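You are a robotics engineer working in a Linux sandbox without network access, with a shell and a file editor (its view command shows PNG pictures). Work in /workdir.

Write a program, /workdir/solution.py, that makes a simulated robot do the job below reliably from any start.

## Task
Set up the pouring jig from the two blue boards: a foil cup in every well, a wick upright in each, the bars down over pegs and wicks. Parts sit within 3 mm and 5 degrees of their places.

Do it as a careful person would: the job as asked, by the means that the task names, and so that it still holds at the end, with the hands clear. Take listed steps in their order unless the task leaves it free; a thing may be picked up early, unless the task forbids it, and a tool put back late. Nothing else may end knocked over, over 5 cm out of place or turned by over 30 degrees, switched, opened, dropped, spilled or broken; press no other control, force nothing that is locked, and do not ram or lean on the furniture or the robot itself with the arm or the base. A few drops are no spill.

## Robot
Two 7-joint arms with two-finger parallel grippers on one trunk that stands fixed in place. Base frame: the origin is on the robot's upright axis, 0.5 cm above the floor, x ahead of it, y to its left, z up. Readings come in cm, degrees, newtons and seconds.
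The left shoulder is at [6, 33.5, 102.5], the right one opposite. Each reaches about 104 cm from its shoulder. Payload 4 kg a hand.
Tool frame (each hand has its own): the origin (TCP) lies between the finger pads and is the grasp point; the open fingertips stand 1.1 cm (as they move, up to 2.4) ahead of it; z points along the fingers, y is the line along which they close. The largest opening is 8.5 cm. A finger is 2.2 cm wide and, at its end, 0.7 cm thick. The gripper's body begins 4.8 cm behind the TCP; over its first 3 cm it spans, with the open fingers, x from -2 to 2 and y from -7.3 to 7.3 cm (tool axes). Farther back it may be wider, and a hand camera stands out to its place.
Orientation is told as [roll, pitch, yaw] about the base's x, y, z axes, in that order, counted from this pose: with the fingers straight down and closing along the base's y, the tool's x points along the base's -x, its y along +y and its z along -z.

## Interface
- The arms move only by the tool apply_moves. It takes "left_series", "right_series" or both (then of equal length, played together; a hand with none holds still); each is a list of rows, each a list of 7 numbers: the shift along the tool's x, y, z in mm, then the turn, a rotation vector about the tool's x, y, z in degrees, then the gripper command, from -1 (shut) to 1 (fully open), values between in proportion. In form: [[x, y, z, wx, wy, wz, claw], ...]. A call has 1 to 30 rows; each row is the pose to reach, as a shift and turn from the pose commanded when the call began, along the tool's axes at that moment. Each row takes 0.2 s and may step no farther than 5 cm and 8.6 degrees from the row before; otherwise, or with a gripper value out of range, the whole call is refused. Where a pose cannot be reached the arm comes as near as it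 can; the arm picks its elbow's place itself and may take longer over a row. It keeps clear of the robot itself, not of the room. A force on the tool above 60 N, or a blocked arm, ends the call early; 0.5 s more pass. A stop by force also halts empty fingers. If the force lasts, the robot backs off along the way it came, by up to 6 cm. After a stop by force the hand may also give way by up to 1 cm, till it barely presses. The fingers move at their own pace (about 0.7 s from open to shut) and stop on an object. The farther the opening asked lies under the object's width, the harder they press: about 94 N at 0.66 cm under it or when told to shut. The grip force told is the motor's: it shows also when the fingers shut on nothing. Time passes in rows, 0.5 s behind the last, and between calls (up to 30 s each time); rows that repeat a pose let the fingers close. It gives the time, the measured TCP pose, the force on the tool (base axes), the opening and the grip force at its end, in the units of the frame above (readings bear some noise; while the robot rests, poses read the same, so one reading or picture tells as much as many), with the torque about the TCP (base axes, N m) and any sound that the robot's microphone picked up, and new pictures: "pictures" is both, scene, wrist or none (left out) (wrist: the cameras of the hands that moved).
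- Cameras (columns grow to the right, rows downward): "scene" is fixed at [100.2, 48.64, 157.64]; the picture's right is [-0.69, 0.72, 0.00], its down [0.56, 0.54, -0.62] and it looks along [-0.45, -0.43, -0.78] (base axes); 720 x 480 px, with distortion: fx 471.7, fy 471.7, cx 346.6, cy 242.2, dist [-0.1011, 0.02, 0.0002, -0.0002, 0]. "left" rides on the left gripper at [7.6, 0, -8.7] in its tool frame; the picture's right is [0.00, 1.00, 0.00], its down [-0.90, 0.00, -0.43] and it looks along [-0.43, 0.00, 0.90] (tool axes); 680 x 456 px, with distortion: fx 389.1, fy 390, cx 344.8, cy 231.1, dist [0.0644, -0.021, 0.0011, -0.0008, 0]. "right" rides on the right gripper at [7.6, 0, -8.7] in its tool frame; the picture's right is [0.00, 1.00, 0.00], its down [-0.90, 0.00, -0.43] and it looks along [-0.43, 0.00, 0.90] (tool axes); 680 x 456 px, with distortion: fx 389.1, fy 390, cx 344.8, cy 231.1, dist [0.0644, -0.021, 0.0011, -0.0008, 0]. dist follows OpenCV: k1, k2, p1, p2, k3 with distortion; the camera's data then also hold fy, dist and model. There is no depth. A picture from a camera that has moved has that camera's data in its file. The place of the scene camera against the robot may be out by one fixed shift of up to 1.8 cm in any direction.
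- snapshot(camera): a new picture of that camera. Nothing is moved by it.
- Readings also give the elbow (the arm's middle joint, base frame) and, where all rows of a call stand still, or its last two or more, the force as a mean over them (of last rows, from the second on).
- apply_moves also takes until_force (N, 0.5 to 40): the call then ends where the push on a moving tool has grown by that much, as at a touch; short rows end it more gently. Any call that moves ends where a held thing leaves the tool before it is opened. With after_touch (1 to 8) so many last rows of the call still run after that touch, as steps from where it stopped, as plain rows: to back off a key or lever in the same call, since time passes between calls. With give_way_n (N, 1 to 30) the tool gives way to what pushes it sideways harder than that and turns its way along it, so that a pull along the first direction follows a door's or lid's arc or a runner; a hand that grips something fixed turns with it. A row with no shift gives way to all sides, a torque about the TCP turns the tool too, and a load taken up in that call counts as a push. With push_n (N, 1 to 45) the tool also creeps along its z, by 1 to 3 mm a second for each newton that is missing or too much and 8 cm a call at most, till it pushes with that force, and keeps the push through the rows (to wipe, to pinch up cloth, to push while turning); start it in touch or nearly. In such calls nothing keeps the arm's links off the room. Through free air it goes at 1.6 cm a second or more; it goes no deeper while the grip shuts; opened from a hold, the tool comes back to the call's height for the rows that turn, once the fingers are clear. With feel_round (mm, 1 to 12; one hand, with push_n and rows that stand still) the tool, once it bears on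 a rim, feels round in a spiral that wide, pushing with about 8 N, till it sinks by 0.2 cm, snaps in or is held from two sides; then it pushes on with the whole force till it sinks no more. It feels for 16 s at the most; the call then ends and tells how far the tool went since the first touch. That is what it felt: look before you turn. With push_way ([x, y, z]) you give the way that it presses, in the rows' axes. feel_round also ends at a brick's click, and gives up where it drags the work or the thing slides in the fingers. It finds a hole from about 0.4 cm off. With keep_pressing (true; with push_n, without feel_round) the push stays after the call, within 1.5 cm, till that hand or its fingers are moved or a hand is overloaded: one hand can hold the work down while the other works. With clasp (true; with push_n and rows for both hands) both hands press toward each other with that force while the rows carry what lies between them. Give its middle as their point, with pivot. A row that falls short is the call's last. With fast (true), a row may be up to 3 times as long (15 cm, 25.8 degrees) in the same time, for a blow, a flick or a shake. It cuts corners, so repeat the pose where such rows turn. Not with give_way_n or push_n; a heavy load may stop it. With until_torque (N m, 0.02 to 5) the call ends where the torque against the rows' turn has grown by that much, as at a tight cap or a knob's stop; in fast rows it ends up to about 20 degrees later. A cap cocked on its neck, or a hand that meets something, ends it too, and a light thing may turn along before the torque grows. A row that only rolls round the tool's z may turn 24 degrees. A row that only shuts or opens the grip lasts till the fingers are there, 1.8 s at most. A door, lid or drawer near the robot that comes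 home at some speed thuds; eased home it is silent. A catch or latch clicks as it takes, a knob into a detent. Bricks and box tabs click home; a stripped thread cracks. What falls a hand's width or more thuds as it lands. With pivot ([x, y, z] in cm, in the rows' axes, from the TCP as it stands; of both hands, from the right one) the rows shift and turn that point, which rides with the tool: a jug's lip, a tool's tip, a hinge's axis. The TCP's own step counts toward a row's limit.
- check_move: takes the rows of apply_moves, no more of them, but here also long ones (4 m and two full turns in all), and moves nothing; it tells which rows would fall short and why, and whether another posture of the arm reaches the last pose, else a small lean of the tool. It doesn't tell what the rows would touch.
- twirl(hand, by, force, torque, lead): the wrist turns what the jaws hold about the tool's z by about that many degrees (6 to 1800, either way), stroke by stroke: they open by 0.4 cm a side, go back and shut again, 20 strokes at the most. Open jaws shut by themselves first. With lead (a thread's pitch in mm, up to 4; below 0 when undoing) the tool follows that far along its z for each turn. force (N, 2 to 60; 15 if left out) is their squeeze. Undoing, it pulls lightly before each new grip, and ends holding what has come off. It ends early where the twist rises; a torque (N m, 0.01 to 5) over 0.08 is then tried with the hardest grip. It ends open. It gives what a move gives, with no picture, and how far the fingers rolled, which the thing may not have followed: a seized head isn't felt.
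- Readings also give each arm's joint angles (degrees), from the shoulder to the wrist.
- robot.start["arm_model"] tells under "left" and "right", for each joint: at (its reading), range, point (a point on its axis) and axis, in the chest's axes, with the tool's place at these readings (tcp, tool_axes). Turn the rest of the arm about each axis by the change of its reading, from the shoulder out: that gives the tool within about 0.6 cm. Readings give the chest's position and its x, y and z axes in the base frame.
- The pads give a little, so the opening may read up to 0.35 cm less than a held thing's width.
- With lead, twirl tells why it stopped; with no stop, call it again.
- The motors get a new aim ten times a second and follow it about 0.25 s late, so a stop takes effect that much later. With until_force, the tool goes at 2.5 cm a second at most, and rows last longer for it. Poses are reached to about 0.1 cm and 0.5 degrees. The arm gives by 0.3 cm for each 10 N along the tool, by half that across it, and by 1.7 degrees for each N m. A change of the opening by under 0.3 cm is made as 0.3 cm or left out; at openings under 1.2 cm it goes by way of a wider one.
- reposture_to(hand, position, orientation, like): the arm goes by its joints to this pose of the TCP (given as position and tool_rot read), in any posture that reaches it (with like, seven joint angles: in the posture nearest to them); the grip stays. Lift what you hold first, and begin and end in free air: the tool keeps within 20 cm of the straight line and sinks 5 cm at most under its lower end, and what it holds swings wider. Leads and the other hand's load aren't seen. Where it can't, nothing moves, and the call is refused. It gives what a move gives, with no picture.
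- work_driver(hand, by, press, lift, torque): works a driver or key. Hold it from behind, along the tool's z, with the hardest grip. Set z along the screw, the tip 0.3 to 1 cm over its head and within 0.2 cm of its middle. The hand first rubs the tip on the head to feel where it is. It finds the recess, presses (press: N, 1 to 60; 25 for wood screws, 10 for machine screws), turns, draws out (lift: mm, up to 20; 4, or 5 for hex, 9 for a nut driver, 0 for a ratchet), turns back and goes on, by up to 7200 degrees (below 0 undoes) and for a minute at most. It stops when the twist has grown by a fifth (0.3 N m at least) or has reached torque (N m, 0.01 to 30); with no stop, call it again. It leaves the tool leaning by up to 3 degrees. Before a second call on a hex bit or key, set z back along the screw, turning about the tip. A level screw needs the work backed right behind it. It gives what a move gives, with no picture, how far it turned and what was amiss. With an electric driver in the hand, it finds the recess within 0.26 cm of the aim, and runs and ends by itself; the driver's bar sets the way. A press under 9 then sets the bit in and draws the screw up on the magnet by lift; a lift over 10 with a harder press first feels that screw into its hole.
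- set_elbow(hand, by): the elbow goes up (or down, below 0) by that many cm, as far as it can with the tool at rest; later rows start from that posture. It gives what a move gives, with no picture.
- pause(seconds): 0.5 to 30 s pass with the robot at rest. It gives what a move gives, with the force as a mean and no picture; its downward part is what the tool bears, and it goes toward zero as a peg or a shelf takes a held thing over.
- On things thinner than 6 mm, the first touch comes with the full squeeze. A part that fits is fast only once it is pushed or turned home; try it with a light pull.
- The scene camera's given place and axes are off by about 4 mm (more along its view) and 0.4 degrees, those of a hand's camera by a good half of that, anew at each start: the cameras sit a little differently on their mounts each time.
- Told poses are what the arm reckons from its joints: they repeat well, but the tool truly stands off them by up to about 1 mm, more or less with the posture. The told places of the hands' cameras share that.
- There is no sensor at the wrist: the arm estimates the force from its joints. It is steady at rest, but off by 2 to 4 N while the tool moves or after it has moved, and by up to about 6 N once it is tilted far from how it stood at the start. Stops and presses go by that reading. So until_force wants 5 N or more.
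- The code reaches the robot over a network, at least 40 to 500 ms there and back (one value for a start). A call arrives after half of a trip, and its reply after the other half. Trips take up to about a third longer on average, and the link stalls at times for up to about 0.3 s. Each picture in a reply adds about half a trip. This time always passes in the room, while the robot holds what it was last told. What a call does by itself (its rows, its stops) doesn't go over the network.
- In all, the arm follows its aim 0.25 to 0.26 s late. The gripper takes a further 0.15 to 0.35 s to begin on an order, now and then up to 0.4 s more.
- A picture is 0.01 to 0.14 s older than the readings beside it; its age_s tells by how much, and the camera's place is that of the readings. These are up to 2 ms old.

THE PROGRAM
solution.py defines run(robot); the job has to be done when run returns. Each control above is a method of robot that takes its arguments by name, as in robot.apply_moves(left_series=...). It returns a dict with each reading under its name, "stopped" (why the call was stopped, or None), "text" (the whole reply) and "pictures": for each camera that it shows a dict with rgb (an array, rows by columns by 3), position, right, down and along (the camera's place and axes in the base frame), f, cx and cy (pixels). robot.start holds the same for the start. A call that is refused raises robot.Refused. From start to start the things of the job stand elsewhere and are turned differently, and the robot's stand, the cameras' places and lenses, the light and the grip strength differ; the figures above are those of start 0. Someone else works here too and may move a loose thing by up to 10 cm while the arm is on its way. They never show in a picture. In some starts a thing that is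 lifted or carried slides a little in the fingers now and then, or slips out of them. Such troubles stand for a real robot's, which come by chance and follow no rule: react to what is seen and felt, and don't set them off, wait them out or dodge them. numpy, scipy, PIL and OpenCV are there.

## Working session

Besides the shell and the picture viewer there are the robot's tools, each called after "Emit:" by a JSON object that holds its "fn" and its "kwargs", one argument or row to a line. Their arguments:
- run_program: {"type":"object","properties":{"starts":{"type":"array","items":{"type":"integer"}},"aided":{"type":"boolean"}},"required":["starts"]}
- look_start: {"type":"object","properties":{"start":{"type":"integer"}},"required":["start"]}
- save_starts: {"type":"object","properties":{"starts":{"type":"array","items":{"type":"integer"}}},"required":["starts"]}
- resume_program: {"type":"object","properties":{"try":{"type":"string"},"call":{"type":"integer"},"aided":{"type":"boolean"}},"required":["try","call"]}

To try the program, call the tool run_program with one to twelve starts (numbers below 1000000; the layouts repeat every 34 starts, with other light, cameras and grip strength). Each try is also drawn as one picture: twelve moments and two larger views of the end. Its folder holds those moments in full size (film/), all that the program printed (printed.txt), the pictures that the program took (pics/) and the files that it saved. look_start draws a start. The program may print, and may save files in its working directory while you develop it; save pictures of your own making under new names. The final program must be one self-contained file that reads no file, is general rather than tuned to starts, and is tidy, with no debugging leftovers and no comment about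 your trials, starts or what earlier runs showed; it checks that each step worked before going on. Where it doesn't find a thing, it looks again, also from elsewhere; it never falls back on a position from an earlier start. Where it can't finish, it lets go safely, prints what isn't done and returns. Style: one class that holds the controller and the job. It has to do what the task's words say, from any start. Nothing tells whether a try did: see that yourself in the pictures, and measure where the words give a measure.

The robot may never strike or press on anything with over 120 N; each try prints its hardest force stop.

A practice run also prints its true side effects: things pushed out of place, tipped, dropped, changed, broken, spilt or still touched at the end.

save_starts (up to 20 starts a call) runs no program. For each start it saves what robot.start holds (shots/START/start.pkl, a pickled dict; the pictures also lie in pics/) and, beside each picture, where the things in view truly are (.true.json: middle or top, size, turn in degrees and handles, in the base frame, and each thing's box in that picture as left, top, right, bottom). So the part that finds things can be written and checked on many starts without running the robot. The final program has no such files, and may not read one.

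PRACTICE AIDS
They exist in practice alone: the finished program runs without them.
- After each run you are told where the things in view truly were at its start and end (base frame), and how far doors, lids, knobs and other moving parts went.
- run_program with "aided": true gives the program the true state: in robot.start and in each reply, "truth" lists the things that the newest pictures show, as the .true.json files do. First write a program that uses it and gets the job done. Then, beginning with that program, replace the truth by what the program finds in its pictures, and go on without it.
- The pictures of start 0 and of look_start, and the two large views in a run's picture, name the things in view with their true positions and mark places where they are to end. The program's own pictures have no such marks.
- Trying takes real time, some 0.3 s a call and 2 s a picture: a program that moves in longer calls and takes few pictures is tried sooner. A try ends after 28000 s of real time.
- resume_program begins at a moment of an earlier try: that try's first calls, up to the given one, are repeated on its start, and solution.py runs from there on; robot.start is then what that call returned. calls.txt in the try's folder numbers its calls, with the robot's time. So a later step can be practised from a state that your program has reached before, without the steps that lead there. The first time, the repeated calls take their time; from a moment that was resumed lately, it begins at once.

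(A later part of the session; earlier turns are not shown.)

```bash
cd /workdir && cat src/p3.py src/p5.py
```

```text
# ---------------------------------------------------------------- finding wicks

def wick_on(foot, axis, score):
    return thing_at(foot + axis * WICK_LENGTH / 2, swing(axis), score)


def foot_of(wick):
    return wick.middle - wick.axis * WICK_LENGTH / 2


def agreement(views, images, points):
    """The mean of the views' images at these points; low where under three views see them."""
    pixels = [project(v, points) for v in views]
    frees = [sample(v.free, p) for v, p in zip(views, pixels)]
    return sum(sample(i, p) * f for i, p, f in zip(images, pixels, frees)) / np.maximum(sum(frees), min(len(views), 2.5))


def band(image, size):
    """What stands out in an image at about that radius in pixels."""
    return cv2.GaussianBlur(image, (0, 0), 0.5 * size) - cv2.GaussianBlur(image, (0, 0), 1.3 * size)


def stem_marks(view, points, axis, reach, pale):
    """The middle of a thin line across each point: pixels, directions, contrast, and which are in sight.

    With pale, only a line that is paler than both its sides counts.
    """
    pixels, across, cuts = cross_cuts(view, points, axis, reach)
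    aside = across[:, None] * (0.17 * scale_at(view, points.mean(0)) + 2)
    image = view.pale[..., None] if pale else view.log
    middle, one, other = (cv2.GaussianBlur(sample(image, cuts + k * aside), (9, 1), 1.5) for k in (0, 1, -1))
    if pale:
        shift, height = crest(np.exp(middle) - (np.exp(one) + np.exp(other)) / 2)
        contrast = middle - np.maximum(one, other)
    else:
        stands_out = np.linalg.norm(middle - (one + other) / 2, axis=2)
        contrast = stands_out - np.linalg.norm(one - other, axis=2) / 2
        shift, height = crest(stands_out + contrast)
    contrast = contrast[np.arange(len(points)), np.round(shift + (cuts.shape[1] - 1) / 2).astype(int)] * (height > 0)
    side_on = np.linalg.norm(np.cross(unit(points - view.eye), axis), axis=1) > 0.2
    return pixels + across * shift[:, None] / 2, across, contrast, side_on & (sample(view.free, cuts).min(1) > 0.99)


def fit_standing(views, foot, reaches=(0.2, 0.12)):
    """Refines the place of an upright wick by its tab, stem and tip; the score is the part that agrees."""
    spokes = circle(UP, 16)
    tab, stem = TAB_RADIUS * spokes + 0.04 * UP, np.linspace(1.2, 3.1, 10)[:, None] * UP
    shape = np.concatenate([tab, stem, np.tile(UP * (WICK_LENGTH - 0.05), (10, 1))])
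    for reach in reaches:
        marks = []
        for view in views:
            rim, rim_across, sharp = find_edges(view, foot + tab, np.cross(UP, spokes), reach)
            line, line_across, contrast, side_on = stem_marks(view, foot + stem, UP, reach, False)
            dot, bright = find_spot(view, view.pale, foot + shape[-1], 0.13, reach)
            marks.append((np.concatenate([rim, line, np.tile(dot, (10, 1))]),
                          np.concatenate([rim_across, line_across, np.tile(np.eye(2), (5, 1))]),
                          np.r_[sharp, contrast > 0.05, [bright > 0.02] * 10],
                          np.r_[[True] * 16, side_on, [True] * 10] & in_sight(view, foot + shape)))

        def misses(x):
            return np.concatenate([((project(v, foot + [*x, 0] + shape) - pixels) * across).sum(1)[good & seen]
                                   * 16 / max(scale_at(v, foot), 16) for v, (pixels, across, good, seen) in zip(views, marks)])
        foot = foot + [*robust_fit(misses, np.zeros(2), 0.6, 1.0), 0]
    return wick_on(foot, UP, (np.abs(misses(np.zeros(2))) < 1.2).sum() / max(sum(m[3].sum() for m in marks), 30))


def fit_tip(views, wick):
    """Refines an upright wick of which only the end shows; the score is the part of it that agrees."""
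    tip = wick.middle + UP * (WICK_LENGTH / 2 - 0.05)
    spots = [find_spot(view, view.pale, tip, 0.13, 0.35) for view in views]

    def misses(x):
        return np.concatenate([project(view, tip + [*x, 0]) - pixel for view, (pixel, _) in zip(views, spots)])
    shift = robust_fit(misses, np.zeros(2), 1.0, 0.5)
    agree = (np.linalg.norm(misses(shift).reshape(-1, 2), axis=1) < 3) & [bright > 0.03 for _, bright in spots]
    return thing_at(wick.middle + [*shift, 0], wick.axes, agree.sum() / max(sum(in_sight(v, tip) for v in views), 2))


def search_standing(views, level, middle, half):
    """The wicks that stand on a surface at that level: a round tab, and a bright tip right over it."""
    step = 0.1
    grid = level_grid([*middle[:2], level], half, step)
    dots = [cv2.dilate(np.clip(band(v.pale, 0.1 * scale_at(v, grid.mean((0, 1))) + 1) / 0.14, 0, 1), np.ones((2, 2)))
            for v in views]
    tips = agreement(views, dots, grid + UP * (WICK_LENGTH - 0.05))
    frees = [sample(v.free, project(v, grid)) for v in views]
    tabs = sum(ring_scores(v, grid, step, TAB_RADIUS, 0.03) for v in views) / np.maximum(sum(frees), min(len(views), 2.5))
    return [fit_standing(views, spot) for spot in peaks(tips * np.maximum(tabs, 0), grid, 0.15, 1.0, 14)]


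def search_cup_floor(views, seat):
    """What looks most like a wick that stands anywhere in the cup round that seat."""
    step, foot = 0.05, foot_of(seat)
    grid = level_grid(foot, (2.0, 2.0), step)
    tabs = sum(ring_scores(v, grid, step, TAB_RADIUS, 0.03) for v in views) * (np.linalg.norm(grid - foot, axis=2) < 1.25)
    return max((fit_standing(views, spot) for spot in [foot] + peaks(tabs, grid, 0.0, 0.25, 3)), key=lambda w: w.score)


def tab_score(views, foot, axis):
    """How much two spots beside the stem's end differ from what is round them."""
    changes = []
    for view in views:
        aside = unit(np.cross(foot - view.eye, axis) + 1e-9)
        ahead = np.cross(aside, unit(foot - view.eye))
        points = foot + np.array([[side * a * aside + b * ahead for side in (-1, 1)]
                                  for a, b in ((0.42, 0), (0.95, 0), (0.42, 0.85), (0.42, -0.85))])
        if in_sight(view, points).all():
            colours = sample(view.log, project(view, points))
            changes.append(np.minimum(np.linalg.norm(colours[1:] - colours[0], axis=2).min(0) / 0.3, 1).mean())
    return np.mean(changes) if changes else 0.0


def fit_lying(views, middle, axis, table=0.0):
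    """Refines the line of a stem that lies or leans, then finds its ends and which of them has the tab."""
    along = np.linspace(-1.2, 1.2, 13)[:, None]
    for reach in (0.25, 0.12):
        ways = circle(axis, 4)[:2]
        marks = [stem_marks(v, middle + along * axis, axis, reach, True) for v in views]

        def misses(x):
            points = middle + x[:2] @ ways + along * (axis + x[2:] @ ways)
            return np.concatenate([((project(v, points) - pixels) * across).sum(1)[seen & (contrast > 0.15)]
                                   for v, (pixels, across, contrast, seen) in zip(views, marks)])
        state = robust_fit(misses, np.zeros(4), 0.6, 3.0)
        middle, axis = middle + state[:2] @ ways, unit(axis + state[2:] @ ways)
    along = np.arange(-4.0, 4.01, 0.05)
    marks = [stem_marks(v, middle + along[:, None] * axis, axis, 0.0, True) for v in views]
    full = [max(np.median(m[2][np.abs(along) < 1.2]), 0.3) for m in marks]
    profile = (sum(np.clip(contrast / f, 0, 1) * seen for f, (_, _, contrast, seen) in zip(full, marks))
               / np.maximum(sum(m[3] for m in marks), min(len(views), 2)))
    best = wick_on(middle, axis, 0.0)
    for way, tip in product((1, -1), np.arange(0.825, 2.6, 0.05)):
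        back = tip - way * along
        stem, beyond = (back > 0) & (back < 2.6), (back < -0.2) & (back > -0.9) | (back > WICK_LENGTH + 0.5)
        step = profile[(back > 0) & (back < 0.4)].mean() - profile[(back < 0) & (back > -0.4)].mean()
        foot = middle + way * axis * (tip - WICK_LENGTH)
        if step > 0.3 and foot[2] - TAB_RADIUS * np.hypot(*axis[:2]) > table - 0.3:
            score = (profile[stem].mean() - profile[beyond].mean() + step + tab_score(views, foot, axis)) / 3
            score += 0.1 * (abs(tilt_of(way * axis) - LYING_TILT) < 5)
            if score > best.score:
                best = wick_on(foot, way * axis, score)
    return best


def search_lying(views, table, middle, half):
    """The wicks that lie or lean: pale lines of a wick's length on which the views agree."""
    lines, spots = [], []
    for view in views:
        size = 2 * int(0.22 * scale_at(view, np.array([*middle[:2], table])) + 1.5) + 1
        thin = cv2.morphologyEx(view.pale, cv2.MORPH_TOPHAT, cv2.getStructuringElement(cv2.MORPH_ELLIPSE, (size, size)))
        lines.append(cv2.dilate(np.clip(thin / 0.3 - 0.4, 0, 1), np.ones((3, 3))))
    for height in (0.4, 1.2, 2.3, 3.0):
        grid = level_grid([*middle[:2], table + height], half, 0.14)
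        agree = cv2.GaussianBlur(agreement(views, lines, grid), (0, 0), 0.8)
        top = (agree > 0.45) & (agree >= cv2.dilate(agree, np.ones((11, 11))))
        spots += zip(agree[top], grid[top])
    axes = np.concatenate([leaning([82], 72), leaning(np.arange(30, 91, 7.5), 48)])
    offsets, guesses = axes[:, None] * np.arange(-2.4, 2.5, 0.4)[:, None], []
    for _, spot in sorted(spots, key=lambda s: -s[0])[:500]:
        agree = cv2.blur(agreement(views, lines, spot + offsets) * (spot[2] + offsets[..., 2] > table), (7, 1))[:, 3:-3]
        which, where = np.unravel_index(agree.argmax(), agree.shape)
        guesses.append(Record(score=agree.max(), middle=spot + offsets[which, where + 3], axis=axes[which]))
    return [fit_lying(views, guess.middle, guess.axis, table) for guess in best_apart(guesses, 0.55, 0.5)[:80]]


def best_apart(things, least, apart):
    """The things that score that much, best first, without those that are near a better one."""
    kept = []
    for thing in sorted(things, key=lambda t: -t.score):
        if thing.score > least and all(distance(thing, other) > apart for other in kept):
            kept.append(thing)
    return kept


def fit_wick(views, wick):
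    return fit_standing(views, foot_of(wick)) if tilt_of(wick.axis) < 5 else fit_lying(views, wick.middle, wick.axis)


def at_rest(wick, table):
    """The wick as it must be if it lies flat on the table, a board or the jig; otherwise as it was seen."""
    for height in table + LYING_HEIGHT + np.array([0.0, BOARD_TOP, JIG_TOP]):
        if abs(wick.middle[2] - height) < 0.25 and abs(tilt_of(wick.axis) - LYING_TILT) < 8:
            axis = turn(UP, heading(wick.axis)) @ turn([0, 1, 0], LYING_TILT) @ UP
            return thing_at(np.array([*wick.middle[:2], height]), swing(axis), wick.score)
    return wick


def search_wicks(views, table, middle, half):
    """All loose wicks in that area, the clearest first."""
    wicks = [w for level in (0.0, BOARD_TOP, CUP_FLOOR, JIG_TOP)
             for w in search_standing(views, table + level, middle, half)]
    wicks += [at_rest(w, table) for w in search_lying(views, table, middle, half) if -0.45 < w.axis[2] < 0.96]
    return best_apart(wicks, 0.62, 0.9)


# ---------------------------------------------------------------- planning the hand's poses

def tool_axes(azimuth, lean):
    """Fingers that lean toward that azimuth, with the camera on top (underneath for a lean below 0)."""
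    return turn(UP, azimuth) @ turn([0, -1, 0], lean) @ DOWN


def twist_of(hand, pose):
    """How far the hand is turned from having its camera on the side away from the shoulder."""
    m = pose[1] @ DOWN
    return wrap(heading([m[0, 0] + m[1, 1], m[1, 0] - m[0, 1]]) - heading(pose[0] - SHOULDER[hand]))


def plain_joints(hand, pose):
    """Roughly the joint angles for a pose with the elbow up and the wrist not flipped."""
    side = -np.sign(SHOULDER[hand][1])
    return np.array([side * heading(pose[0] - SHOULDER[hand]), 25, 0, 75, 0, 60, side * twist_of(hand, pose)])


def wrist_of(hand, pose):
    """The wrist's centre, counted from the shoulder."""
    return pose[0] - WRIST_BACK * pose[1][:, 2] - SHOULDER[hand]


def in_reach(hand, pose):
    """The pose, shifted on the level if the wrist is too near the shoulder or too far from it."""
    wrist = wrist_of(hand, pose)
    out = np.hypot(*wrist[:2])
    limits = np.sqrt(np.maximum(np.square([WRIST_NEAR, WRIST_FAR + 1.0]) - wrist[2] ** 2, 0))
    return shifted(pose, (np.clip(out, *limits) / out - 1) * wrist * [1, 1, 0])


def strain(hand, pose, leeway=0.0):
    """How awkward a pose is for the arm; infinite where it is out of reach."""
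    wrist = wrist_of(hand, pose)
    far, twist = np.linalg.norm(wrist), abs(twist_of(hand, pose))
    if not WRIST_NEAR < far < WRIST_FAR + leeway or twist > 135 + 4 * leeway:
        return np.inf
    droop = np.degrees(np.arccos((FOREARM ** 2 + far ** 2 - UPPER_ARM ** 2) / (2 * FOREARM * far)))
    forearm = turn(UP, heading(wrist)) @ turn([0, 1, 0], tilt_of(wrist) + droop)
    fingers = forearm.T @ pose[1][:, 2]
    if tilt_of(fingers) > 108 + 2 * leeway:
        return np.inf
    return 0.6 * (twist / 135) ** 2 + 0.12 * max(far - 69, 0) + 3.0 * max(0.4 - fingers[0], 0)


def view_pose(hand, point, distance, out, side, spin):
    """The pose from which the camera sees a point, tilted outward and sideways about as asked."""
    options = []
    for extra in np.arange(-20.0, 60.0, 2.5):
        camera = (turn(UP, heading(point - SHOULDER[hand])) @ turn([0, -1, 0], out + extra)
                  @ turn([1, 0, 0], side) @ turn(UP, spin))
        axes = camera @ tool_axes(0, CAMERA_TILT)
        pose = point + distance * camera[:, 2] - axes @ CAMERA_AT, axes
        options.append((strain(hand, pose) + abs(extra) / 25, pose))
    return least(options)[1]


@cache
def hand_points(opening):
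    """Points on the hand's surface in the tool frame, and the margin that each stands for."""
    boxes = [(box, 1.5) for box in HAND_BOXES]
    for (x, y0, y1, z0, z1), step in zip(finger_boxes(opening), (0.3, 0.5, 1.0, 1.5)):
        boxes += [((-x, x, side * y0, side * y1, z0, z1), step) for side in (-1, 1)]
    points, margins = [], []
    for box, step in boxes:
        ends = np.reshape(box, (3, 2))
        grid = np.array(list(product(*(np.linspace(a, b, int(abs(b - a) / step) + 2) for a, b in ends))))
        grid = grid[np.isclose(grid[..., None], ends).any((1, 2))]
        points.append(grid)
        margins.append(np.full(len(grid), 0.6 * (step - 0.3)))
    return np.concatenate(points), np.concatenate(margins)


def block(middle, axes, half):
    return Record(middle=middle, axes=axes, half=np.array(half), radius=None)


def tube(middle, axis, radius, half):
    """A ring of that radius about an axis; half holds its half width and half height."""
    return Record(middle=middle, axes=swing(axis), half=np.array(half), radius=radius)


def slab(pose, half, top):
    return block(pose[:3], turn(UP, pose[3]), [*half, top])


def cup_solids(cup):
    return [tube(cup.middle, cup.axis, CUP_RADIUS - 0.06, (0.06, CUP_HEIGHT / 2))]


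def wick_solids(wick):
    return [tube(wick.middle, wick.axis, 0.0, (0.15, WICK_LENGTH / 2)), tube(foot_of(wick), wick.axis, 0.0, (TAB_RADIUS, 0.1))]


def bar_solids(bar):
    return [block(bar.middle - 0.4 * UP, bar.axes, BAR_HALF + [0, 0, 0.4])]


def gaps(points, solid):
    local = np.abs((points - solid.middle) @ solid.axes)
    if solid.radius is not None:
        local = np.stack([np.abs(np.hypot(local[:, 0], local[:, 1]) - solid.radius), local[:, 2]], 1)
    beyond = local - solid.half
    return np.linalg.norm(np.maximum(beyond, 0), axis=1) + np.minimum(beyond.max(1), 0)


def crowding(pose, opening, solids, leeway):
    """What the narrow gaps round the hand cost; infinite where the hand would touch."""
    points, margins = hand_points(opening)
    points = pose[0] + points @ pose[1].T
    low = points[:, 2] < points[:, 2].min() + SAFE_HEIGHT
    room = np.array([(gaps(points[low], solid) - margins[low]).min() for solid in solids])
    return np.inf if room.min() < 0.02 - leeway else 5.0 * (np.maximum(0.6 - room, 0) ** 2).sum()


def least(options):
    """The cheapest of options (cost, what); what is None where all cost infinitely much."""
    return min([(np.inf, None)] + options, key=lambda option: option[0])


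def cheapest(hand, options, opening, solids, leeway=0.0):
    """Of options (cost, pose), the one that costs least with the arm's strain and the crowding added."""
    best = np.inf, None
    for cost, pose in sorted(((cost + strain(hand, pose, 3 * leeway), pose) for cost, pose in options), key=lambda o: o[0]):
        if cost >= best[0]:
            break
        best = least([best, (cost + crowding(pose, opening, solids, leeway), pose)])
    return best


def lowest(pose, opening):
    points, margins = hand_points(opening)
    return pose[0][2] + (points @ pose[1][2] - margins).min()


def sunk(pose, surfaces):
    """The pose lowered till the shut fingers just touch a surface, if that takes under 4 mm."""
    points = pose[0] + hand_points(0.0)[0] @ pose[1].T
    depths = [d for d in np.arange(0.0, 0.4, 0.02) if min(gaps(points - d * UP, s).min() for s in surfaces) < 0.02]
    return shifted(pose, -min(depths, default=0.0) * UP)


def tips_at(point, axes, opening):
    """The pose with the middle of the finger tips at that point."""
    return point - axes[:, 2] * tip_ahead(opening), axes


def shifted(pose, shift):
    return pose[0] + shift, pose[1]


def carried(pose, point, rotation, goal):
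    """The pose after a point that rides with the hand has been turned about and brought to goal."""
    return goal + rotation @ (pose[0] - point), rotation @ pose[1]


def riding(part, before, after):
    """A held part after the hand has gone from one pose to another."""
    return thing_at(*carried((part.middle, part.axes), before[0], after[1] @ before[1].T, after[0]))


def between_pads(part, pose):
    """A held part as the pads centre and align it: with its y along theirs."""
    closing = pose[1][:, 1]
    way = unit(np.cross(closing, part.axis))
    return thing_at(part.middle - closing * ((part.middle - pose[0]) @ closing),
                    np.stack([way, closing, np.cross(way, closing)], 1), part.score)


def slid(kind, view, part):
    """A held part as that view shows it, wherever it may have slid or turned to between the pads."""
    way, closing, _ = part.axes.T
    fits = [kind.fit([view], thing_at(part.middle + shift * way, turn(closing, pitch) @ part.axes), held=True)
            for shift, pitch in product(np.linspace(-1.6, 1.6, 11), kind.pitches)]
    return max(fits, key=lambda f: f.score - distance(f, part) / 15 - min(1.3 * np.linalg.norm(f.axis - part.axis), 0.27),
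               default=part)


def path_between(hand, start, end, pace):
    """Poses a row apart, on which the wrist never winds past its stop and level things stay level."""
    spin = (twist_of(hand, end) - twist_of(hand, start)
            + wrap(heading(end[0] - SHOULDER[hand]) - heading(start[0] - SHOULDER[hand])))
    rest = Rotation.from_matrix(start[1].T @ turn(UP, -spin) @ end[1]).as_rotvec(degrees=True)
    count = int(max(np.linalg.norm(end[0] - start[0]) / pace, (abs(spin) + np.linalg.norm(rest)) / 8.2)) + 1
    return [(start[0] + part * (end[0] - start[0]), turn(UP, part * spin) @ start[1] @ turn(rest, part))
            for part in np.arange(1, count + 1) / count]


def grip_poses(kind, thing, grip):
    """The poses, all round a thing, in which the hand holds it with that grip."""
    _, lean, ahead, height = grip
    return [tips_at(thing.middle + thing.axes @ turn(UP, azimuth) @ [ahead, 0, height],
                    thing.axes @ tool_axes(azimuth, lean), kind.width) for azimuth in kind.azimuths]


def crossing_poses(wick, lean):
    """Options (cost, pose) for pinching a lying wick with the fingers at that angle to its stem."""
    options = []
    for roll, along, depth in product((0, -8, 8, -16, 16), np.arange(1.0, 3.3, 0.3), (0.6, 0.3, 0.22, 0.15)):
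        axes = wick.axes @ tool_axes(heading(wick.axis) + roll + 180 * (lean < 0), lean)
        through = unit(axes[:, 2] - (axes[:, 2] @ wick.axis) * wick.axis)
        corner = 1.1 * np.clip(axes[:, 0] @ through / 0.3, -1, 1) * axes[:, 0]
        options.append((abs(roll) / 12 + 0.08 / depth ** 2 + 2 * max(along - 2.6, 0),
                        tips_at(foot_of(wick) + along * wick.axis + depth * through - corner, axes, 0.0)))
    return options


# How each kind of part is found and held. A grip is (cost, lean, and the finger tips' place from
# the part's middle: ahead and up). Level is the height of a seated part's middle.
CUP = Record(name="cup", hand="left", search=search_cups, fit=fit_cup, solids=cup_solids,
             width=3.85, opening=4.6, release=4.3, hang=1.0, azimuths=range(0, 360, 10),
             grips=[(abs(lean - 20) / 15, lean, 0.0, 1.1 * np.sin(np.radians(lean)) - 0.25) for lean in (10, 20, 30, 40)],
             seats=WELLS[:, :2], level=WELL_FLOOR + CUP_HEIGHT / 2, drop=0.12, slack=0.28, span=5.0, pitches=range(-24, 25, 12), pace=0.5, push=8)
WICK = Record(name="wick", hand="right", search=search_wicks, fit=fit_wick, solids=wick_solids,
              width=0.2, opening=1.3, release=1.3, hang=2.6, azimuths=range(0, 360, 15),
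              grips=[(abs(lean - 10) / 20, lean, 0.0, 0.6 + lean / 200) for lean in (0, 10, 20, 30, 38, 46)],
              seats=WELLS[:, :2], level=CUP_FLOOR + WICK_LENGTH / 2, drop=0.03, slack=0.2, span=3.0, pitches=(), pace=0.5, push=8)
BAR = Record(name="bar", hand="right", search=search_bars, fit=fit_bar, solids=bar_solids,
             width=1.8, opening=2.6, release=2.6, hang=0.6, azimuths=(0, 180),
             grips=[(abs(lean - 20) / 20 - ahead / 2, lean, ahead, 1.1 * np.sin(np.radians(lean)) - 0.37)
                    for lean in (10, 20, 30, 38, 46) for ahead in (0.0, -1.5, -3.0)],
             seats=np.array([(a, 0.0) for a in COLUMNS]), level=WELL_FLOOR + CUP_HEIGHT + BAR_HALF[2], drop=0.15, slack=0.28, span=8.0, pitches=(-8, 0, 8), pace=0.2, push=28)
KINDS = (CUP, WICK, BAR)


def lies(kind, part):
    return kind is WICK and tilt_of(part.axis) > 10
```

```bash
cd /workdir && cat src/p2.py src/p4.py src/dbg.py lib.py; cat t16.py t19.py t11.py; ls runs 2>/dev/null | tail -12; ls
```

```text
# ---------------------------------------------------------------- finding cups

def circle(axes, count):
    """Unit vectors all round each of these axes."""
    first = unit(np.cross(axes, [0.8, 0.5, 0.01]))
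    angles = np.linspace(0, 2 * np.pi, count, endpoint=False)[:, None]
    return first[..., None, :] * np.cos(angles) + np.cross(axes, first)[..., None, :] * np.sin(angles)


def leaning(tilts, count):
    """Directions at these tilts from upright, count of them all round for each."""
    return np.array([turn(UP, 360 * k / count) @ turn([0, 1, 0], tilt) @ UP
                     for tilt in tilts for k in range(count if tilt else 1)])


def peaks(score, grid, least, apart, most):
    """The highest points of a map that lie well apart."""
    score, found = score.copy(), []
    while len(found) < most and score.max() > least:
        found.append(grid.reshape(-1, 3)[score.argmax()])
        score[np.linalg.norm(grid - found[-1], axis=-1) < apart] = least
    return found


def rim_scores(view, middles, axes):
    """How clearly a pale rim shows for each middle and axis, and the part of it that is in sight."""
    base, spokes = middles.mean(0), circle(axes, 20)
    shifts = (project(view, middles) - project(view, base))[:, None, None].astype(np.float32)
    inner, outer = (shifts + project(view, base + (CUP_RADIUS + d) * spokes).astype(np.float32) for d in (-0.15, 0.2))
    free = sample(view.free, outer)
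    drop = np.clip((sample(view.pale, inner) - sample(view.pale, outer)) / 0.3, -0.5, 1)
    return (drop * free).mean(2), free.mean(2)


def fit_cup(views, cup, held=False):
    """Refines a cup's rim; its score is the part of the rim that lies on edges.

    A held cup is only shifted, square to its own y.
    """
    rim, axes = cup.middle + cup.axis * CUP_HEIGHT / 2, cup.axes
    for reach in (0.3, 0.2, 0.15):
        spokes, marks = circle(axes[:, 2], 48), []
        for view in views:
            pixels, across, cuts = cross_cuts(view, rim + CUP_RADIUS * spokes, np.cross(axes[:, 2], spokes), reach)
            pale = cv2.GaussianBlur(np.exp(sample(view.pale, cuts)), (9, 1), 1.4)
            outward = np.sign(((pixels - project(view, rim)) * across).sum(1))[:, None]
            shift, drop = crest((pale[:, :-2] - pale[:, 2:]) * outward)
            marks.append((pixels + across * shift[:, None] / 2, across, drop > 0.02 * pale.mean(1),
                          sample(view.free, cuts).min(1) > 0.99))

        def misses(x):
            points = rim + axes @ x[:3] + (CUP_RADIUS + x[5]) * (spokes + np.cross(axes[:, :2] @ x[3:5], spokes))
            return np.concatenate([((project(v, points) - pixels) * across).sum(1)[sharp & free] / scale_at(v, rim)
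                                   for v, (pixels, across, sharp, free) in zip(views, marks)]) * 15
        state = robust_fit(misses, np.zeros(6), 0.8, [1, 1e6, 100, 1e6, 1e6, 2000] if held else [1, 1, 10, 60, 60, 2000])
        score = (np.abs(misses(state)) < 1.2).sum() / max(sum(m[3].sum() for m in marks), min(24 * len(views), 60))
        rim, axes = rim + axes @ state[:3], axes @ Rotation.from_rotvec([*state[3:5], 0]).as_matrix()
    return thing_at(rim - axes[:, 2] * CUP_HEIGHT / 2, swing(axes[:, 2]), score)


def search_cups(views, table, middle, half):
    """All cups that stand mouth up in that area."""
    step = 0.3
    grid = level_grid([*middle[:2], table + 2.0], half, step)
    spokes = circle(UP, 24)
    kernel = stamp(np.concatenate([spokes * r for r in (0.6, 1.3, 3.0)]), np.repeat([1, 1, -2], 24) / 48, step)
    blobs, seen = 0.0, 0.3
    for view in views:
        pixels = project(view, grid)
        free = sample(view.free, pixels)
        blobs, seen = blobs + free * slide(sample(view.pale, pixels), kernel), seen + free
    axes, cups = leaning((0, 15, 26), 12), []
    for spot in peaks(blobs / seen, grid, 0.2, 3.0, 36):
        middles = np.concatenate([level_grid(spot + [0, 0, z], (1.2, 1.2), 0.2).reshape(-1, 3)
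                                  for z in np.arange(-0.4, 1.7, 0.4)])
        score, free = np.sum([rim_scores(v, middles, axes) for v in views], 0)
        score = score / np.maximum(free, 1.5)
        where, which = np.unravel_index(score.argmax(), score.shape)
        if score.max() > 0.65:
            cup = fit_cup(views, thing_at(middles[where] - axes[which] * CUP_HEIGHT / 2, swing(axes[which])))
            cups.append(thing_at(cup.middle, cup.axes, (cup.score + score.max()) / 2))
    return best_apart(cups, 0.69, 2.0)


# ---------------------------------------------------------------- finding bars

def axes_along(way):
    """The axes of a bar that lies along that way with its holes upright."""
    across = unit(np.cross(UP, way))
    return np.stack([unit(way), across, np.cross(unit(way), across)], 1)


def fit_bar(views, bar, held=False):
    """Refines a bar's pose by the edges of its top; the score is the part of them that agrees."""
    middle, axes = bar.middle, bar.axes
    points, normals = outline(BAR_HALF, BAR_HALF[2], 0.6)
    spokes = circle(UP, 20)
    points = np.concatenate([points] + [r * spokes + [x, 0, BAR_HALF[2]] for x, r in zip(BAR_HOLES, HOLE_RADII)])
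    tangents = np.cross(UP, np.concatenate([normals] + [spokes] * 4))

    def moved(x):
        return middle + axes @ x[:3], axes @ Rotation.from_rotvec(x[3:] / BAR_HALF[0]).as_matrix()
    for reach in (0.25, 0.15, 0.1):
        marks = [find_edges(v, middle + points @ axes.T, tangents @ axes.T, reach) for v in views]

        def misses(x):
            centre, turned = moved(x)
            return np.concatenate([((project(v, centre + points @ turned.T) - pixels) * across).sum(1)[good]
                                   * 16 / max(scale_at(v, middle), 16) for v, (pixels, across, good) in zip(views, marks)])
        middle, axes = moved(robust_fit(misses, np.zeros(6), 0.6, [1, 1, 1 + 30 * held, 1000, 1, 1]))
    seen = sum(in_sight(v, middle + points @ axes.T).sum() for v in views)
    return thing_at(middle, axes, (np.abs(misses(np.zeros(6))) < 1.3).sum() / max(seen, 60))


def search_bars(views, table, middle, half):
    """All loose bars in that area: four dark holes in a row."""
    scales = [scale_at(v, np.array([*middle[:2], table + 2.0])) for v in views]
    dark = [np.clip(-band(v.log[..., 0], 0.4 * scale) / 0.4, 0, 1.5) for v, scale in zip(views, scales)]
    grids = np.array([level_grid([*middle[:2], table + z], half, 0.15) for z in np.arange(0.65, 4.6, 0.4)])
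    agree = np.array([agreement(views, dark, grid) for grid in grids])
    holes = peaks(agree.max(0), np.take_along_axis(grids, agree.argmax(0)[None, ..., None], 0)[0], 0.35, 1.2, 60)
    guesses = []
    for (one, other), (a, b) in product(permutations(holes, 2), ((0, 3), (0, 2))):
        if abs(np.linalg.norm(other - one) - BAR_HOLES[b] + BAR_HOLES[a]) < 0.25:
            way = unit(other - one)
            row = one + np.outer(np.subtract(BAR_HOLES, BAR_HOLES[a]), way)
            score = np.sqrt(agreement(views, dark, row)).mean() - agreement(views, dark, np.r_[row + way, row - way]).mean()
            guesses.append(thing_at(row.mean(0) - 0.2 * UP, axes_along(way), score))
    bars = []
    for bar in best_apart([fit_bar(views, g) for g in best_apart(guesses, 0.55, 0.5)[:24]], 0.6, 0.0):
        if all((np.abs((bar.middle - other.middle) @ other.axes) > 1.5 * BAR_HALF).any() for other in bars):
            bars.append(bar)
    return bars


import pickle as _pk, builtins as _b, traceback as _tb
_LOG = []; _TXT = []
def print(*a):
    _TXT.append(f"[{len(_LOG)}] " + " ".join(str(x) for x in a))
    if str(a[0])[:1].isupper(): _b.print(_TXT[-1])
class _Proxy:
    def __init__(s, r): s.r = r; s.start = r.start; s.Refused = r.Refused
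    def __getattr__(s, n):
        def f(**k):
            o = getattr(s.r, n)(**k)
            d = dict(o); d['pictures'] = {c: {**p, 'rgb': None} for c, p in (o.get('pictures') or {}).items()}
            _LOG.append((n, k, d))
            if o.get('stopped'): print('stop', o['stopped'])
            return o
        return f
_JOB = []
_init = JigSetter.__init__
def _keep(s, r): _JOB.append(s); _init(s, r)
JigSetter.__init__ = _keep
def run(robot):
    try: MAIN
    except Exception: _b.print(_tb.format_exc()[-1500:])
    finally:
        _pk.dump(({k: v for k, v in robot.start.items() if k != 'pictures'}, _LOG), open('log.pkl', 'wb')); open('notes.txt', 'w').write('\n'.join(_TXT) + '\n')
        _pk.dump(({h: a.camera for h, a in _JOB[0].arms.items()}, {h: a.jig for h, a in _JOB[0].arms.items()}, _JOB[0].board), open('setup.pkl', 'wb'))
import glob,pickle,time
exec(''.join(open(f).read() for f in sorted(glob.glob('/workdir/src/p[0-9].py'))))
from data import *; from mont import mont
np.set_printoptions(precision=2,suppress=True,linewidth=200)
CAL=pickle.load(open('/workdir/cal.pkl','rb'))
def views_of(s,L,tag,h=HANDS): return [make_view(d['pictures'][d['cam']],8.5,CAL[s][d['cam']]) for d in L if d['tag']==tag and d['cam'] in h]
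def bgr(v): return np.ascontiguousarray(v.rgb[...,::-1].astype(np.uint8))
def draw(im,v,P,col=(0,0,255),closed=False,k=1): cv2.polylines(im,[np.round(((project(v,P)+.5)*k-.5)*16).astype(np.int32)],closed,col,1,cv2.LINE_AA,4)
def crop(v,P,r=3.2,n=220,im=None):
    p=project(v,P); k=n/(2*r*scale_at(v,P)); M=np.array([[k,0,n/2-k*p[0]],[0,k,n/2-k*p[1]]])
    return cv2.warpAffine(bgr(v) if im is None else im,M,(n,n),flags=cv2.INTER_CUBIC),M
def dots(im,M,v,P,col=(0,0,255)):
    for p in project(v,np.reshape(P,(-1,3))): cv2.circle(im,tuple(int(round(a)) for a in M@[*p,1]),1,col,-1)
def grey(a,lo,hi): return cv2.cvtColor(np.clip((a-lo)/(hi-lo)*255,0,255).astype(np.uint8),cv2.COLOR_GRAY2BGR)
import builtins,os
class Log:
    def __init__(s,d):
        s.d=sorted(glob.glob(f'/workdir/runs/*{d}'))[-1]; s.start,s.calls=pickle.load(open(s.d+'/log.pkl','rb')); F=sorted(glob.glob(s.d+'/pics/*.png'),key=lambda f:int(os.path.basename(f).split('_')[0])); s.files=dict(zip(s.shots()[::-1],F[::-1]))
    def reply(s,n):
        d=dict(s.calls[n-1][2]); d['pictures']={c:{**p,'rgb':cv2.imread(s.files[n])[...,::-1].copy()} for c,p in d['pictures'].items()}; return d
    def shots(s,a=0,b=9999): return [i+1 for i,c in enumerate(s.calls) if c[0]=='snapshot' and a<=i+1<=b]
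    def state(s,n):
        while n>0 and s.calls[n-1][0]=='snapshot': n-=1
        return s.calls[n-1][2] if n else s.start
    def truth(s,n,name=''): return [t for t in s.calls[n-1][2].get('truth',[]) if name in t['name']]
    def setup(s):
        f=s.d+'/setup.pkl'
        if not os.path.exists(f):
            j=JigSetter(Replay(s,True)); j.get_bearings(); pickle.dump((j.camera,j.jig,j.board),open(f,'wb'))
        s.camera,s.jig,s.board=pickle.load(open(f,'rb')); return s
    def view(s,n):
        (h,p),=s.reply(n)['pictures'].items(); return make_view(p,s.state(n)[h+'_gripper_width'],s.camera[h])
    def views(s,a,b): return [s.view(n) for n in s.shots(a,b)]
    def seat(s,kind,i,h=None): s.arm=Record(jig=s.jig[h or kind.hand]); return JigSetter.seat(s,kind,i)
class Replay:
    class Refused(Exception): pass
    def __init__(s,L,loose=False): s.L=L; s.start=L.start; s.n=0
    def __getattr__(s,name):
        def f(**k):
            s.n+=1; assert s.L.calls[s.n-1][0]==name,(s.n,name); return s.L.reply(s.n)
        return f
import re,ast
def notes(L,pat=''):
    return [(int(m[1]),m[2]) for m in (re.match(r'\[(\d+)\] (.*)',l) for l in open(L.d+'/notes.txt')) if m and re.match(pat,m[2])]
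KIND={k.name:k for k in KINDS}
def helds(L):
    for n,t in notes(L,'held '):
        m=re.match(r'held (\w+) (\[.*?\]) (\[\[.*\]\])',t); yield n,KIND[m[1]],thing_at(np.array(ast.literal_eval(m[2])),np.array(ast.literal_eval(m[3])))
def runs(p): return [os.path.basename(d) for d in sorted(glob.glob(f'/workdir/runs/{p}*'))]
def trace(L,a,b):
    N=notes(L)
    for n in range(a,b+1):
        name,k,d=L.calls[n-1]
        if name=='snapshot': print(n,'pic')
        else:
            h='left' if 'left_series' in k else 'right'; r=k.get(h+'_series',[[0]*7])
            print(n,h[0],len(r),round((r[-1][6]+1)*4.25,2),np.array(d[h+'_position']),np.round(d[h+'_tool_rot']),'F',np.round(d[h+'_wrist_force']),'w',d[h+'_gripper_width'],d[h+'_grip_force'],(d['stopped'] or '')[:60])
        for m,t in N:
            if m==n and not t.startswith('stop'): print('    ',t[:150])
def pose_at(L,n,h):
    s=L.state(n); return np.array(s[h+'_position'],float), Rotation.from_euler("xyz", s[h+"_tool_rot"], degrees=True).as_matrix()@np.diag([-1.,1,-1])
def hand_at(L,n): return list(L.calls[n-1][2]['pictures'])[0]
def planner(L,h='right'):
    j=JigSetter.__new__(JigSetter); j.arm=Record(hand=h,jig=L.jig[h],camera=L.camera[h]); j.table=L.jig[h][2]; j.board=L.board
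    j.loose={k.name:[] for k in KINDS}; j.seated={k.name:{} for k in KINDS}; j.failed=[]; j.held=None; j.astray=[]
    return j
from lib import *
import sys
L=Log(sys.argv[1]).setup(); P=np.array(sys.argv[2].split(','),float); r=float(sys.argv[3])
N=[n for a in sys.argv[4:] for n in (L.shots(*map(int,a.split('-'))) if '-' in a else [int(a)])]
I=[]
for n in N:
    im=crop(L.view(n),P,r,300)[0]; cv2.putText(im,str(n),(3,14),0,.5,(0,0,255),1); I.append(im)
while len(I)%min(4,len(I)): I.append(I[0]*0)
cv2.imwrite('v.png',np.vstack([np.hstack(I[i:i+4]) for i in range(0,len(I),4)]))
from lib import *
import sys
# history of things near a point
L=Log(sys.argv[1]); P=np.array(sys.argv[2].split(','),float); r=float(sys.argv[3]); a,b=int(sys.argv[5]),int(sys.argv[6]); seen=set()
for n in range(a,b+1):
    for t in L.truth(n,sys.argv[4]):
        k=(tuple(t['centre']),t['yaw'],t['tilt'])
        if np.linalg.norm(t['centre'][:2]-P[:2])<r and k not in seen: seen.add(k); print(n,k,end='; ')
print()
from lib import *
import sys
L=Log(sys.argv[1]).setup()
a=[int(x) for x in sys.argv[2:]]
for i in range(0,len(a),2): trace(L,a[i],a[i+1]); print()
023_start77
023_start82
024_start101
024_start181
024_start182
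024_start185
024_start186
024_start187
024_start188
024_start190
024_start192
024_start82
base.py
build.py
cal.pkl
d0.pkl
data.py
e.py
geo.py
lib.py
meas.py
meas2.py
mont.py
pics
runs
shots
solution.py
src
src_v1
start0
sub.py
t1.py
t10.py
t11.py
t12.py
t13.py
t14.py
t15.py
t16.py
t17.py
t18.py
t19.py
t2.py
t20.py
t21.py
t22.py
t23.py
t24.py
t25.py
t26.py
t27.py
t28.py
t29.py
t3.py
t30.py
t4.py
t5.py
t6.py
t7.py
t8.py
t9.py
tm.pkl
truth.py
v
v.png
v1.png
```

```bash
cd /workdir && grep -v "sits\|held\|slid" runs/024_start187/notes.txt | cut -c1-330 | awk 'NR>14' | head -70
```

```text
[245] put cup [ 0.03 -0.01 -0.02] [0.3, 0.4, 0.4]
[257] approach cup [65.71 43.85 77.06] 0.99 [0.02 0.03 0.18] 1.0 19
[268] put cup [ 0.07  0.02 -0.07] [0.9, 0.9, -0.3]
[306] survey wick [([68.2, -14.9, 78.1], 0, 0.86), ([66.4, -7.2, 76.0], 98, 0.84), ([74.7, -18.7, 78.1], 0, 0.83), ([61.5, -11.9, 77.3], 0, 0.82), ([78.4, -35.9, 77.3], 0, 0.76), ([81.3, -15.8, 77.3], 0, 0.74), ([63.1, -35.1, 77.3], 0, 0.71), ([88.0, -13.6, 76.5], 111, 0.64), ([79.6, -11.4, 78.1], 0, 0.63)]
[324] survey wick [([74.7, -18.7, 78.1], 0, 0.83), ([68.2, -14.9, 78.1], 0, 0.82), ([66.5, -7.2, 76.0], 98, 0.8), ([61.5, -11.9, 77.3], 0, 0.79), ([63.1, -35.1, 77.3], 0, 0.75), ([81.3, -15.7, 77.3], 0, 0.73), ([78.4, -35.9, 77.3], 0, 0.7), ([79.7, -11.4, 78.1], 0, 0.66)]
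[332] approach wick [ 74.68 -18.7   78.13] 0.92 [ 0.04 -0.01  0.  ] 0.5 30
[341] put wick [ 0.04 -0.04 -0.04] [1.1, 0.1, 1.6]
[353] approach wick [ 68.19 -14.93  78.13] 0.82 [ 0.01 -0.02  0.  ] 0.7 20
[362] put wick [ 0.04 -0.    0.01] [-0.1, 0.6, -2.2]
[374] approach wick [ 61.52 -11.87  77.33] 0.91 [ 0.   -0.01  0.  ] 0.83 20
[383] put wick [ 0.04 -0.03  0.  ] [0.3, 0.5, -2.9]
[395] approach wick [ 63.07 -35.06  77.33] 0.88 [ 0.03 -0.02  0.  ] 0.7 20
[404] put wick [ 0.04 -0.03 -0.01] [0.1, 0.4, 0.2]
[414] righting 8.3 [(3, 48), (75, -65)]
[416] approach wick [66.45 -7.25 75.96] 0.84 [-0.05 -0.22  0.03] 0.99 3
[425] put wick [-0.   -0.05 -0.04] [-0.8, 1.2, -1.1]
[435] approach wick [ 67.35 -17.1   78.13] 0.85 [ 0.01 -0.02  0.  ] 0.7 20
[440] Looking again: the wick is not in the fingers.
[465] survey wick [([69.7, -6.7, 76.0], 98, 0.87), ([78.4, -35.9, 77.3], 0, 0.83), ([81.3, -15.8, 77.3], 0, 0.75), ([79.7, -11.4, 78.1], 0, 0.68)]
[483] survey wick [([69.8, -6.7, 76.0], 99, 0.85), ([78.4, -35.9, 77.3], 0, 0.72), ([81.3, -15.8, 77.3], 0, 0.71), ([79.7, -11.4, 78.1], 0, 0.68)]
[489] righting inf []
[497] approach wick [ 78.31 -35.95  77.33] 0.82 [ 0. -0.  0.] 0.6 20
[506] put wick [0.05 0.02 0.01] [0.7, -0.6, 0.1]
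[516] righting inf []
[524] approach wick [ 81.27 -15.77  77.33] 0.81 [ 0.01 -0.02  0.  ] 0.63 20
[533] put wick [0.03 0.02 0.  ] [-0.6, 0.7, 2.4]
[543] righting inf []
[551] approach wick [ 79.66 -11.45  78.13] 0.88 [ 0.01 -0.03  0.  ] 0.86 10
[560] put wick [-0.   -0.   -0.03] [1.1, -1.5, -0.2]
[570] righting inf []
[591] unwind left [-0.  0.  0.] [34. 23.  9. 76. 19. 61. -1.]
[607] survey wick [([69.9, -6.7, 75.9], 99, 0.84), ([67.3, 16.6, 78.2], 41, 0.62), ([86.8, -0.6, 77.8], 98, 0.62)]
[613] Looking again: a wick is not where it was seen.
[637] survey wick [([69.9, -6.7, 75.9], 98, 0.87)]
[643] righting inf []
[678] survey wick [([69.8, -6.7, 76.0], 98, 0.91), ([88.3, -2.0, 77.8], 89, 0.63)]
[684] Looking again: a wick is not where it was seen.
[708] survey wick [([69.8, -6.7, 76.0], 98, 0.82)]
[714] righting inf []
[747] survey wick [([69.9, -6.7, 75.9], 98, 0.88), ([67.5, 16.8, 78.5], 48, 0.63)]
[753] Looking again: a wick is not where it was seen.
[777] survey wick [([69.9, -6.7, 75.9], 98, 0.88), ([85.8, -0.9, 78.2], 110, 0.71), ([87.0, -0.6, 78.0], 79, 0.66), ([67.3, 16.1, 78.5], 53, 0.63)]
[783] Looking again: a wick is not where it was seen.
[807] survey wick [([69.9, -6.7, 75.9], 99, 0.84), ([86.7, -0.6, 77.8], 98, 0.67)]
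[813] Looking again: a wick is not where it was seen.
[837] survey wick [([69.9, -6.7, 75.9], 98, 0.89), ([87.6, -7.7, 76.7], 99, 0.79), ([67.3, 16.5, 78.4], 43, 0.69), ([85.9, -0.8, 78.0], 112, 0.62)]
[843] righting inf []
[849] Looking again: a wick is not where it was seen.
[873] survey wick [([69.9, -6.7, 75.9], 99, 0.86), ([66.0, -37.8, 75.7], 98, 0.62)]
[879] Looking again: a wick is not where it was seen.
[903] survey wick [([69.9, -6.7, 75.9], 99, 0.86)]
[907] unwind left [ 0.  0. -0.] [-40.  24.   1.  74.  -0.  77.   1.]
[908] Not done: 1 of the 8 wicks are not in place.
[908] Not done: 4 of the 4 bars are not in place.
```

```bash
cd /workdir && grep -v "sits\|held\|slid\|put\|approach" runs/024_start192/notes.txt | cut -c1-260 | tail -32; ls runs/024_start192 runs/024_start192/film
```

```text
[601] Looking again: the wick is not in the fingers.
[626] survey wick [([53.8, -10.2, 77.6], 98, 0.97), ([68.5, -16.3, 76.8], 98, 0.92), ([48.0, 30.2, 77.1], 94, 0.65)]
[632] righting 4.6 [(56, 59), (22, -4)]
[671] righting inf []
[677] Looking again: a wick is not where it was seen.
[701] survey wick [([68.5, -16.3, 76.8], 98, 0.91)]
[707] righting inf []
[722] unwind left [-0. -0.  0.] [  6.  24.  -9.  74. -19.  62.   3.]
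[744] survey wick [([68.5, -16.3, 76.8], 98, 0.85), ([75.2, 2.1, 79.1], 78, 0.68), ([51.2, -33.4, 76.6], 97, 0.63)]
[750] righting inf []
[756] Looking again: a wick is not where it was seen.
[780] survey wick [([68.5, -16.2, 76.8], 98, 0.86), ([75.2, 3.3, 78.2], 83, 0.67), ([72.8, 2.5, 79.0], 33, 0.66)]
[786] righting inf []
[792] Looking again: a wick is not where it was seen.
[816] survey wick [([68.5, -16.2, 76.8], 98, 0.85)]
[822] righting inf []
[826] unwind left [-0. -0. -0.] [  5.  24. -10.  74. -18.  62.   2.]
[840] unwind left [-0.  0.  0.] [-40.  24.   1.  74.  -0.  77.   1.]
[864] survey wick [([68.5, -16.1, 76.8], 99, 0.9)]
[870] righting inf []
[885] unwind left [ 0. -0.  0.] [  5.  24. -11.  74. -19.  62.   3.]
[907] survey wick [([68.5, -16.3, 76.8], 98, 0.89), ([51.2, -33.4, 76.8], 98, 0.62)]
[914] Looking again: a wick is not where it was seen.
[940] survey wick [([68.6, -16.3, 76.8], 99, 0.87)]
[975] survey wick [([68.6, -16.2, 76.8], 99, 0.91), ([69.6, -22.2, 76.5], 97, 0.64)]
[981] Looking again: a wick is not where it was seen.
[1005] survey wick [([68.5, -16.3, 76.8], 98, 0.92), ([74.9, -9.3, 77.7], 52, 0.72), ([69.5, -22.2, 76.5], 97, 0.65)]
[1011] Looking again: a wick is not where it was seen.
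[1035] survey wick [([68.5, -16.3, 76.8], 98, 0.91), ([69.5, -22.1, 76.8], 98, 0.65)]
[1041] Looking again: a wick is not where it was seen.
[1044] Not done: 1 of the 8 wicks are not in place.
[1044] Not done: 4 of the 4 bars are not in place.
runs/024_start192:
calls.txt
film
film.png
log.pkl
notes.txt
pics
printed.txt
setup.pkl
solution.py

runs/024_start192/film:
00_0s.png
01_51s.png
02_107s.png
03_174s.png
04_269s.png
05_421s.png
06_581s.png
07_775s.png
08_967s.png
09_1195s.png
10_1485s.png
11_1773s.png
```

```bash
cd /workdir && python3 t16.py 024_start187 69.8,-6.7,76 6 484-489 && cp v.png v1.png && python3 t16.py 024_start192 68.5,-16.3,76.8 6 702-707 && python3 -c "
import cv2,numpy as np
cv2.imwrite('v.png',np.vstack([cv2.imread('v1.png'),cv2.imread('v.png')]))"; python3 t19.py 024_start187 68,-8 12 'straight wick' 425 490;  python3 t19.py 024_start192 68.5,-16.3 5 'straight wick' 400 710; python3 t11.py 024_start187 435 443
```

```text
425 ((67.8, -17.6, 78.5), -178.0, 20); 426 ((67.4, -17.1, 78.0), 178.0, 0); 438 ((67.4, -17.1, 78.0), 172.0, 0); 439 ((67.4, -17.1, 84.2), 172.0, 0); 440 ((69.8, -6.8, 75.9), -133.0, 98); 
400 ((68.6, -13.3, 78.2), 87.0, 0); 599 ((68.6, -13.3, 78.2), 88.0, 0); 600 ((68.5, -16.2, 76.8), -24.0, 98); 
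435 pic
     approach wick [ 67.35 -17.1   78.13] 0.85 [ 0.01 -0.02  0.  ] 0.7 20
436 r 1 1.3 [ 66.51 -17.36  84.6 ] [   0.   20. -165.] F [-1. -1. -0.] w 1.28 0.0 
437 r 13 1.3 [ 66.55 -17.36  81.08] [   0.   20. -165.] F [-1.  1. -0.] w 1.28 0.0 
438 r 1 0.0 [ 66.54 -17.36  81.08] [   0.   20. -165.] F [-1.  1. -0.] w 0.2 67.0 
439 r 7 0.0 [ 66.52 -17.35  87.25] [   0.   20. -165.] F [-0. -0. -3.] w 0.2 67.1 
440 r 11 0.0 [67.89  0.36 87.17] [   0.   20. -153.] F [-1. -0. -1.] w 0.0 59.3 stopped in row 7 (right hand): the held thing left the tool;
     Looking again: the wick is not in the fingers.
441 r 1 0.5 [67.89  0.36 87.16] [   0.   20. -153.] F [-1. -0. -0.] w 0.59 0.1 
442 r 2 0.5 [67.88  0.36 87.16] [   0.   20. -153.] F [-1. -0. -1.] w 0.59 0.0 
443 r 2 0.5 [67.88  0.36 87.16] [   0.   20. -153.] F [-1. -0. -0.] w 0.59 0.0 
```

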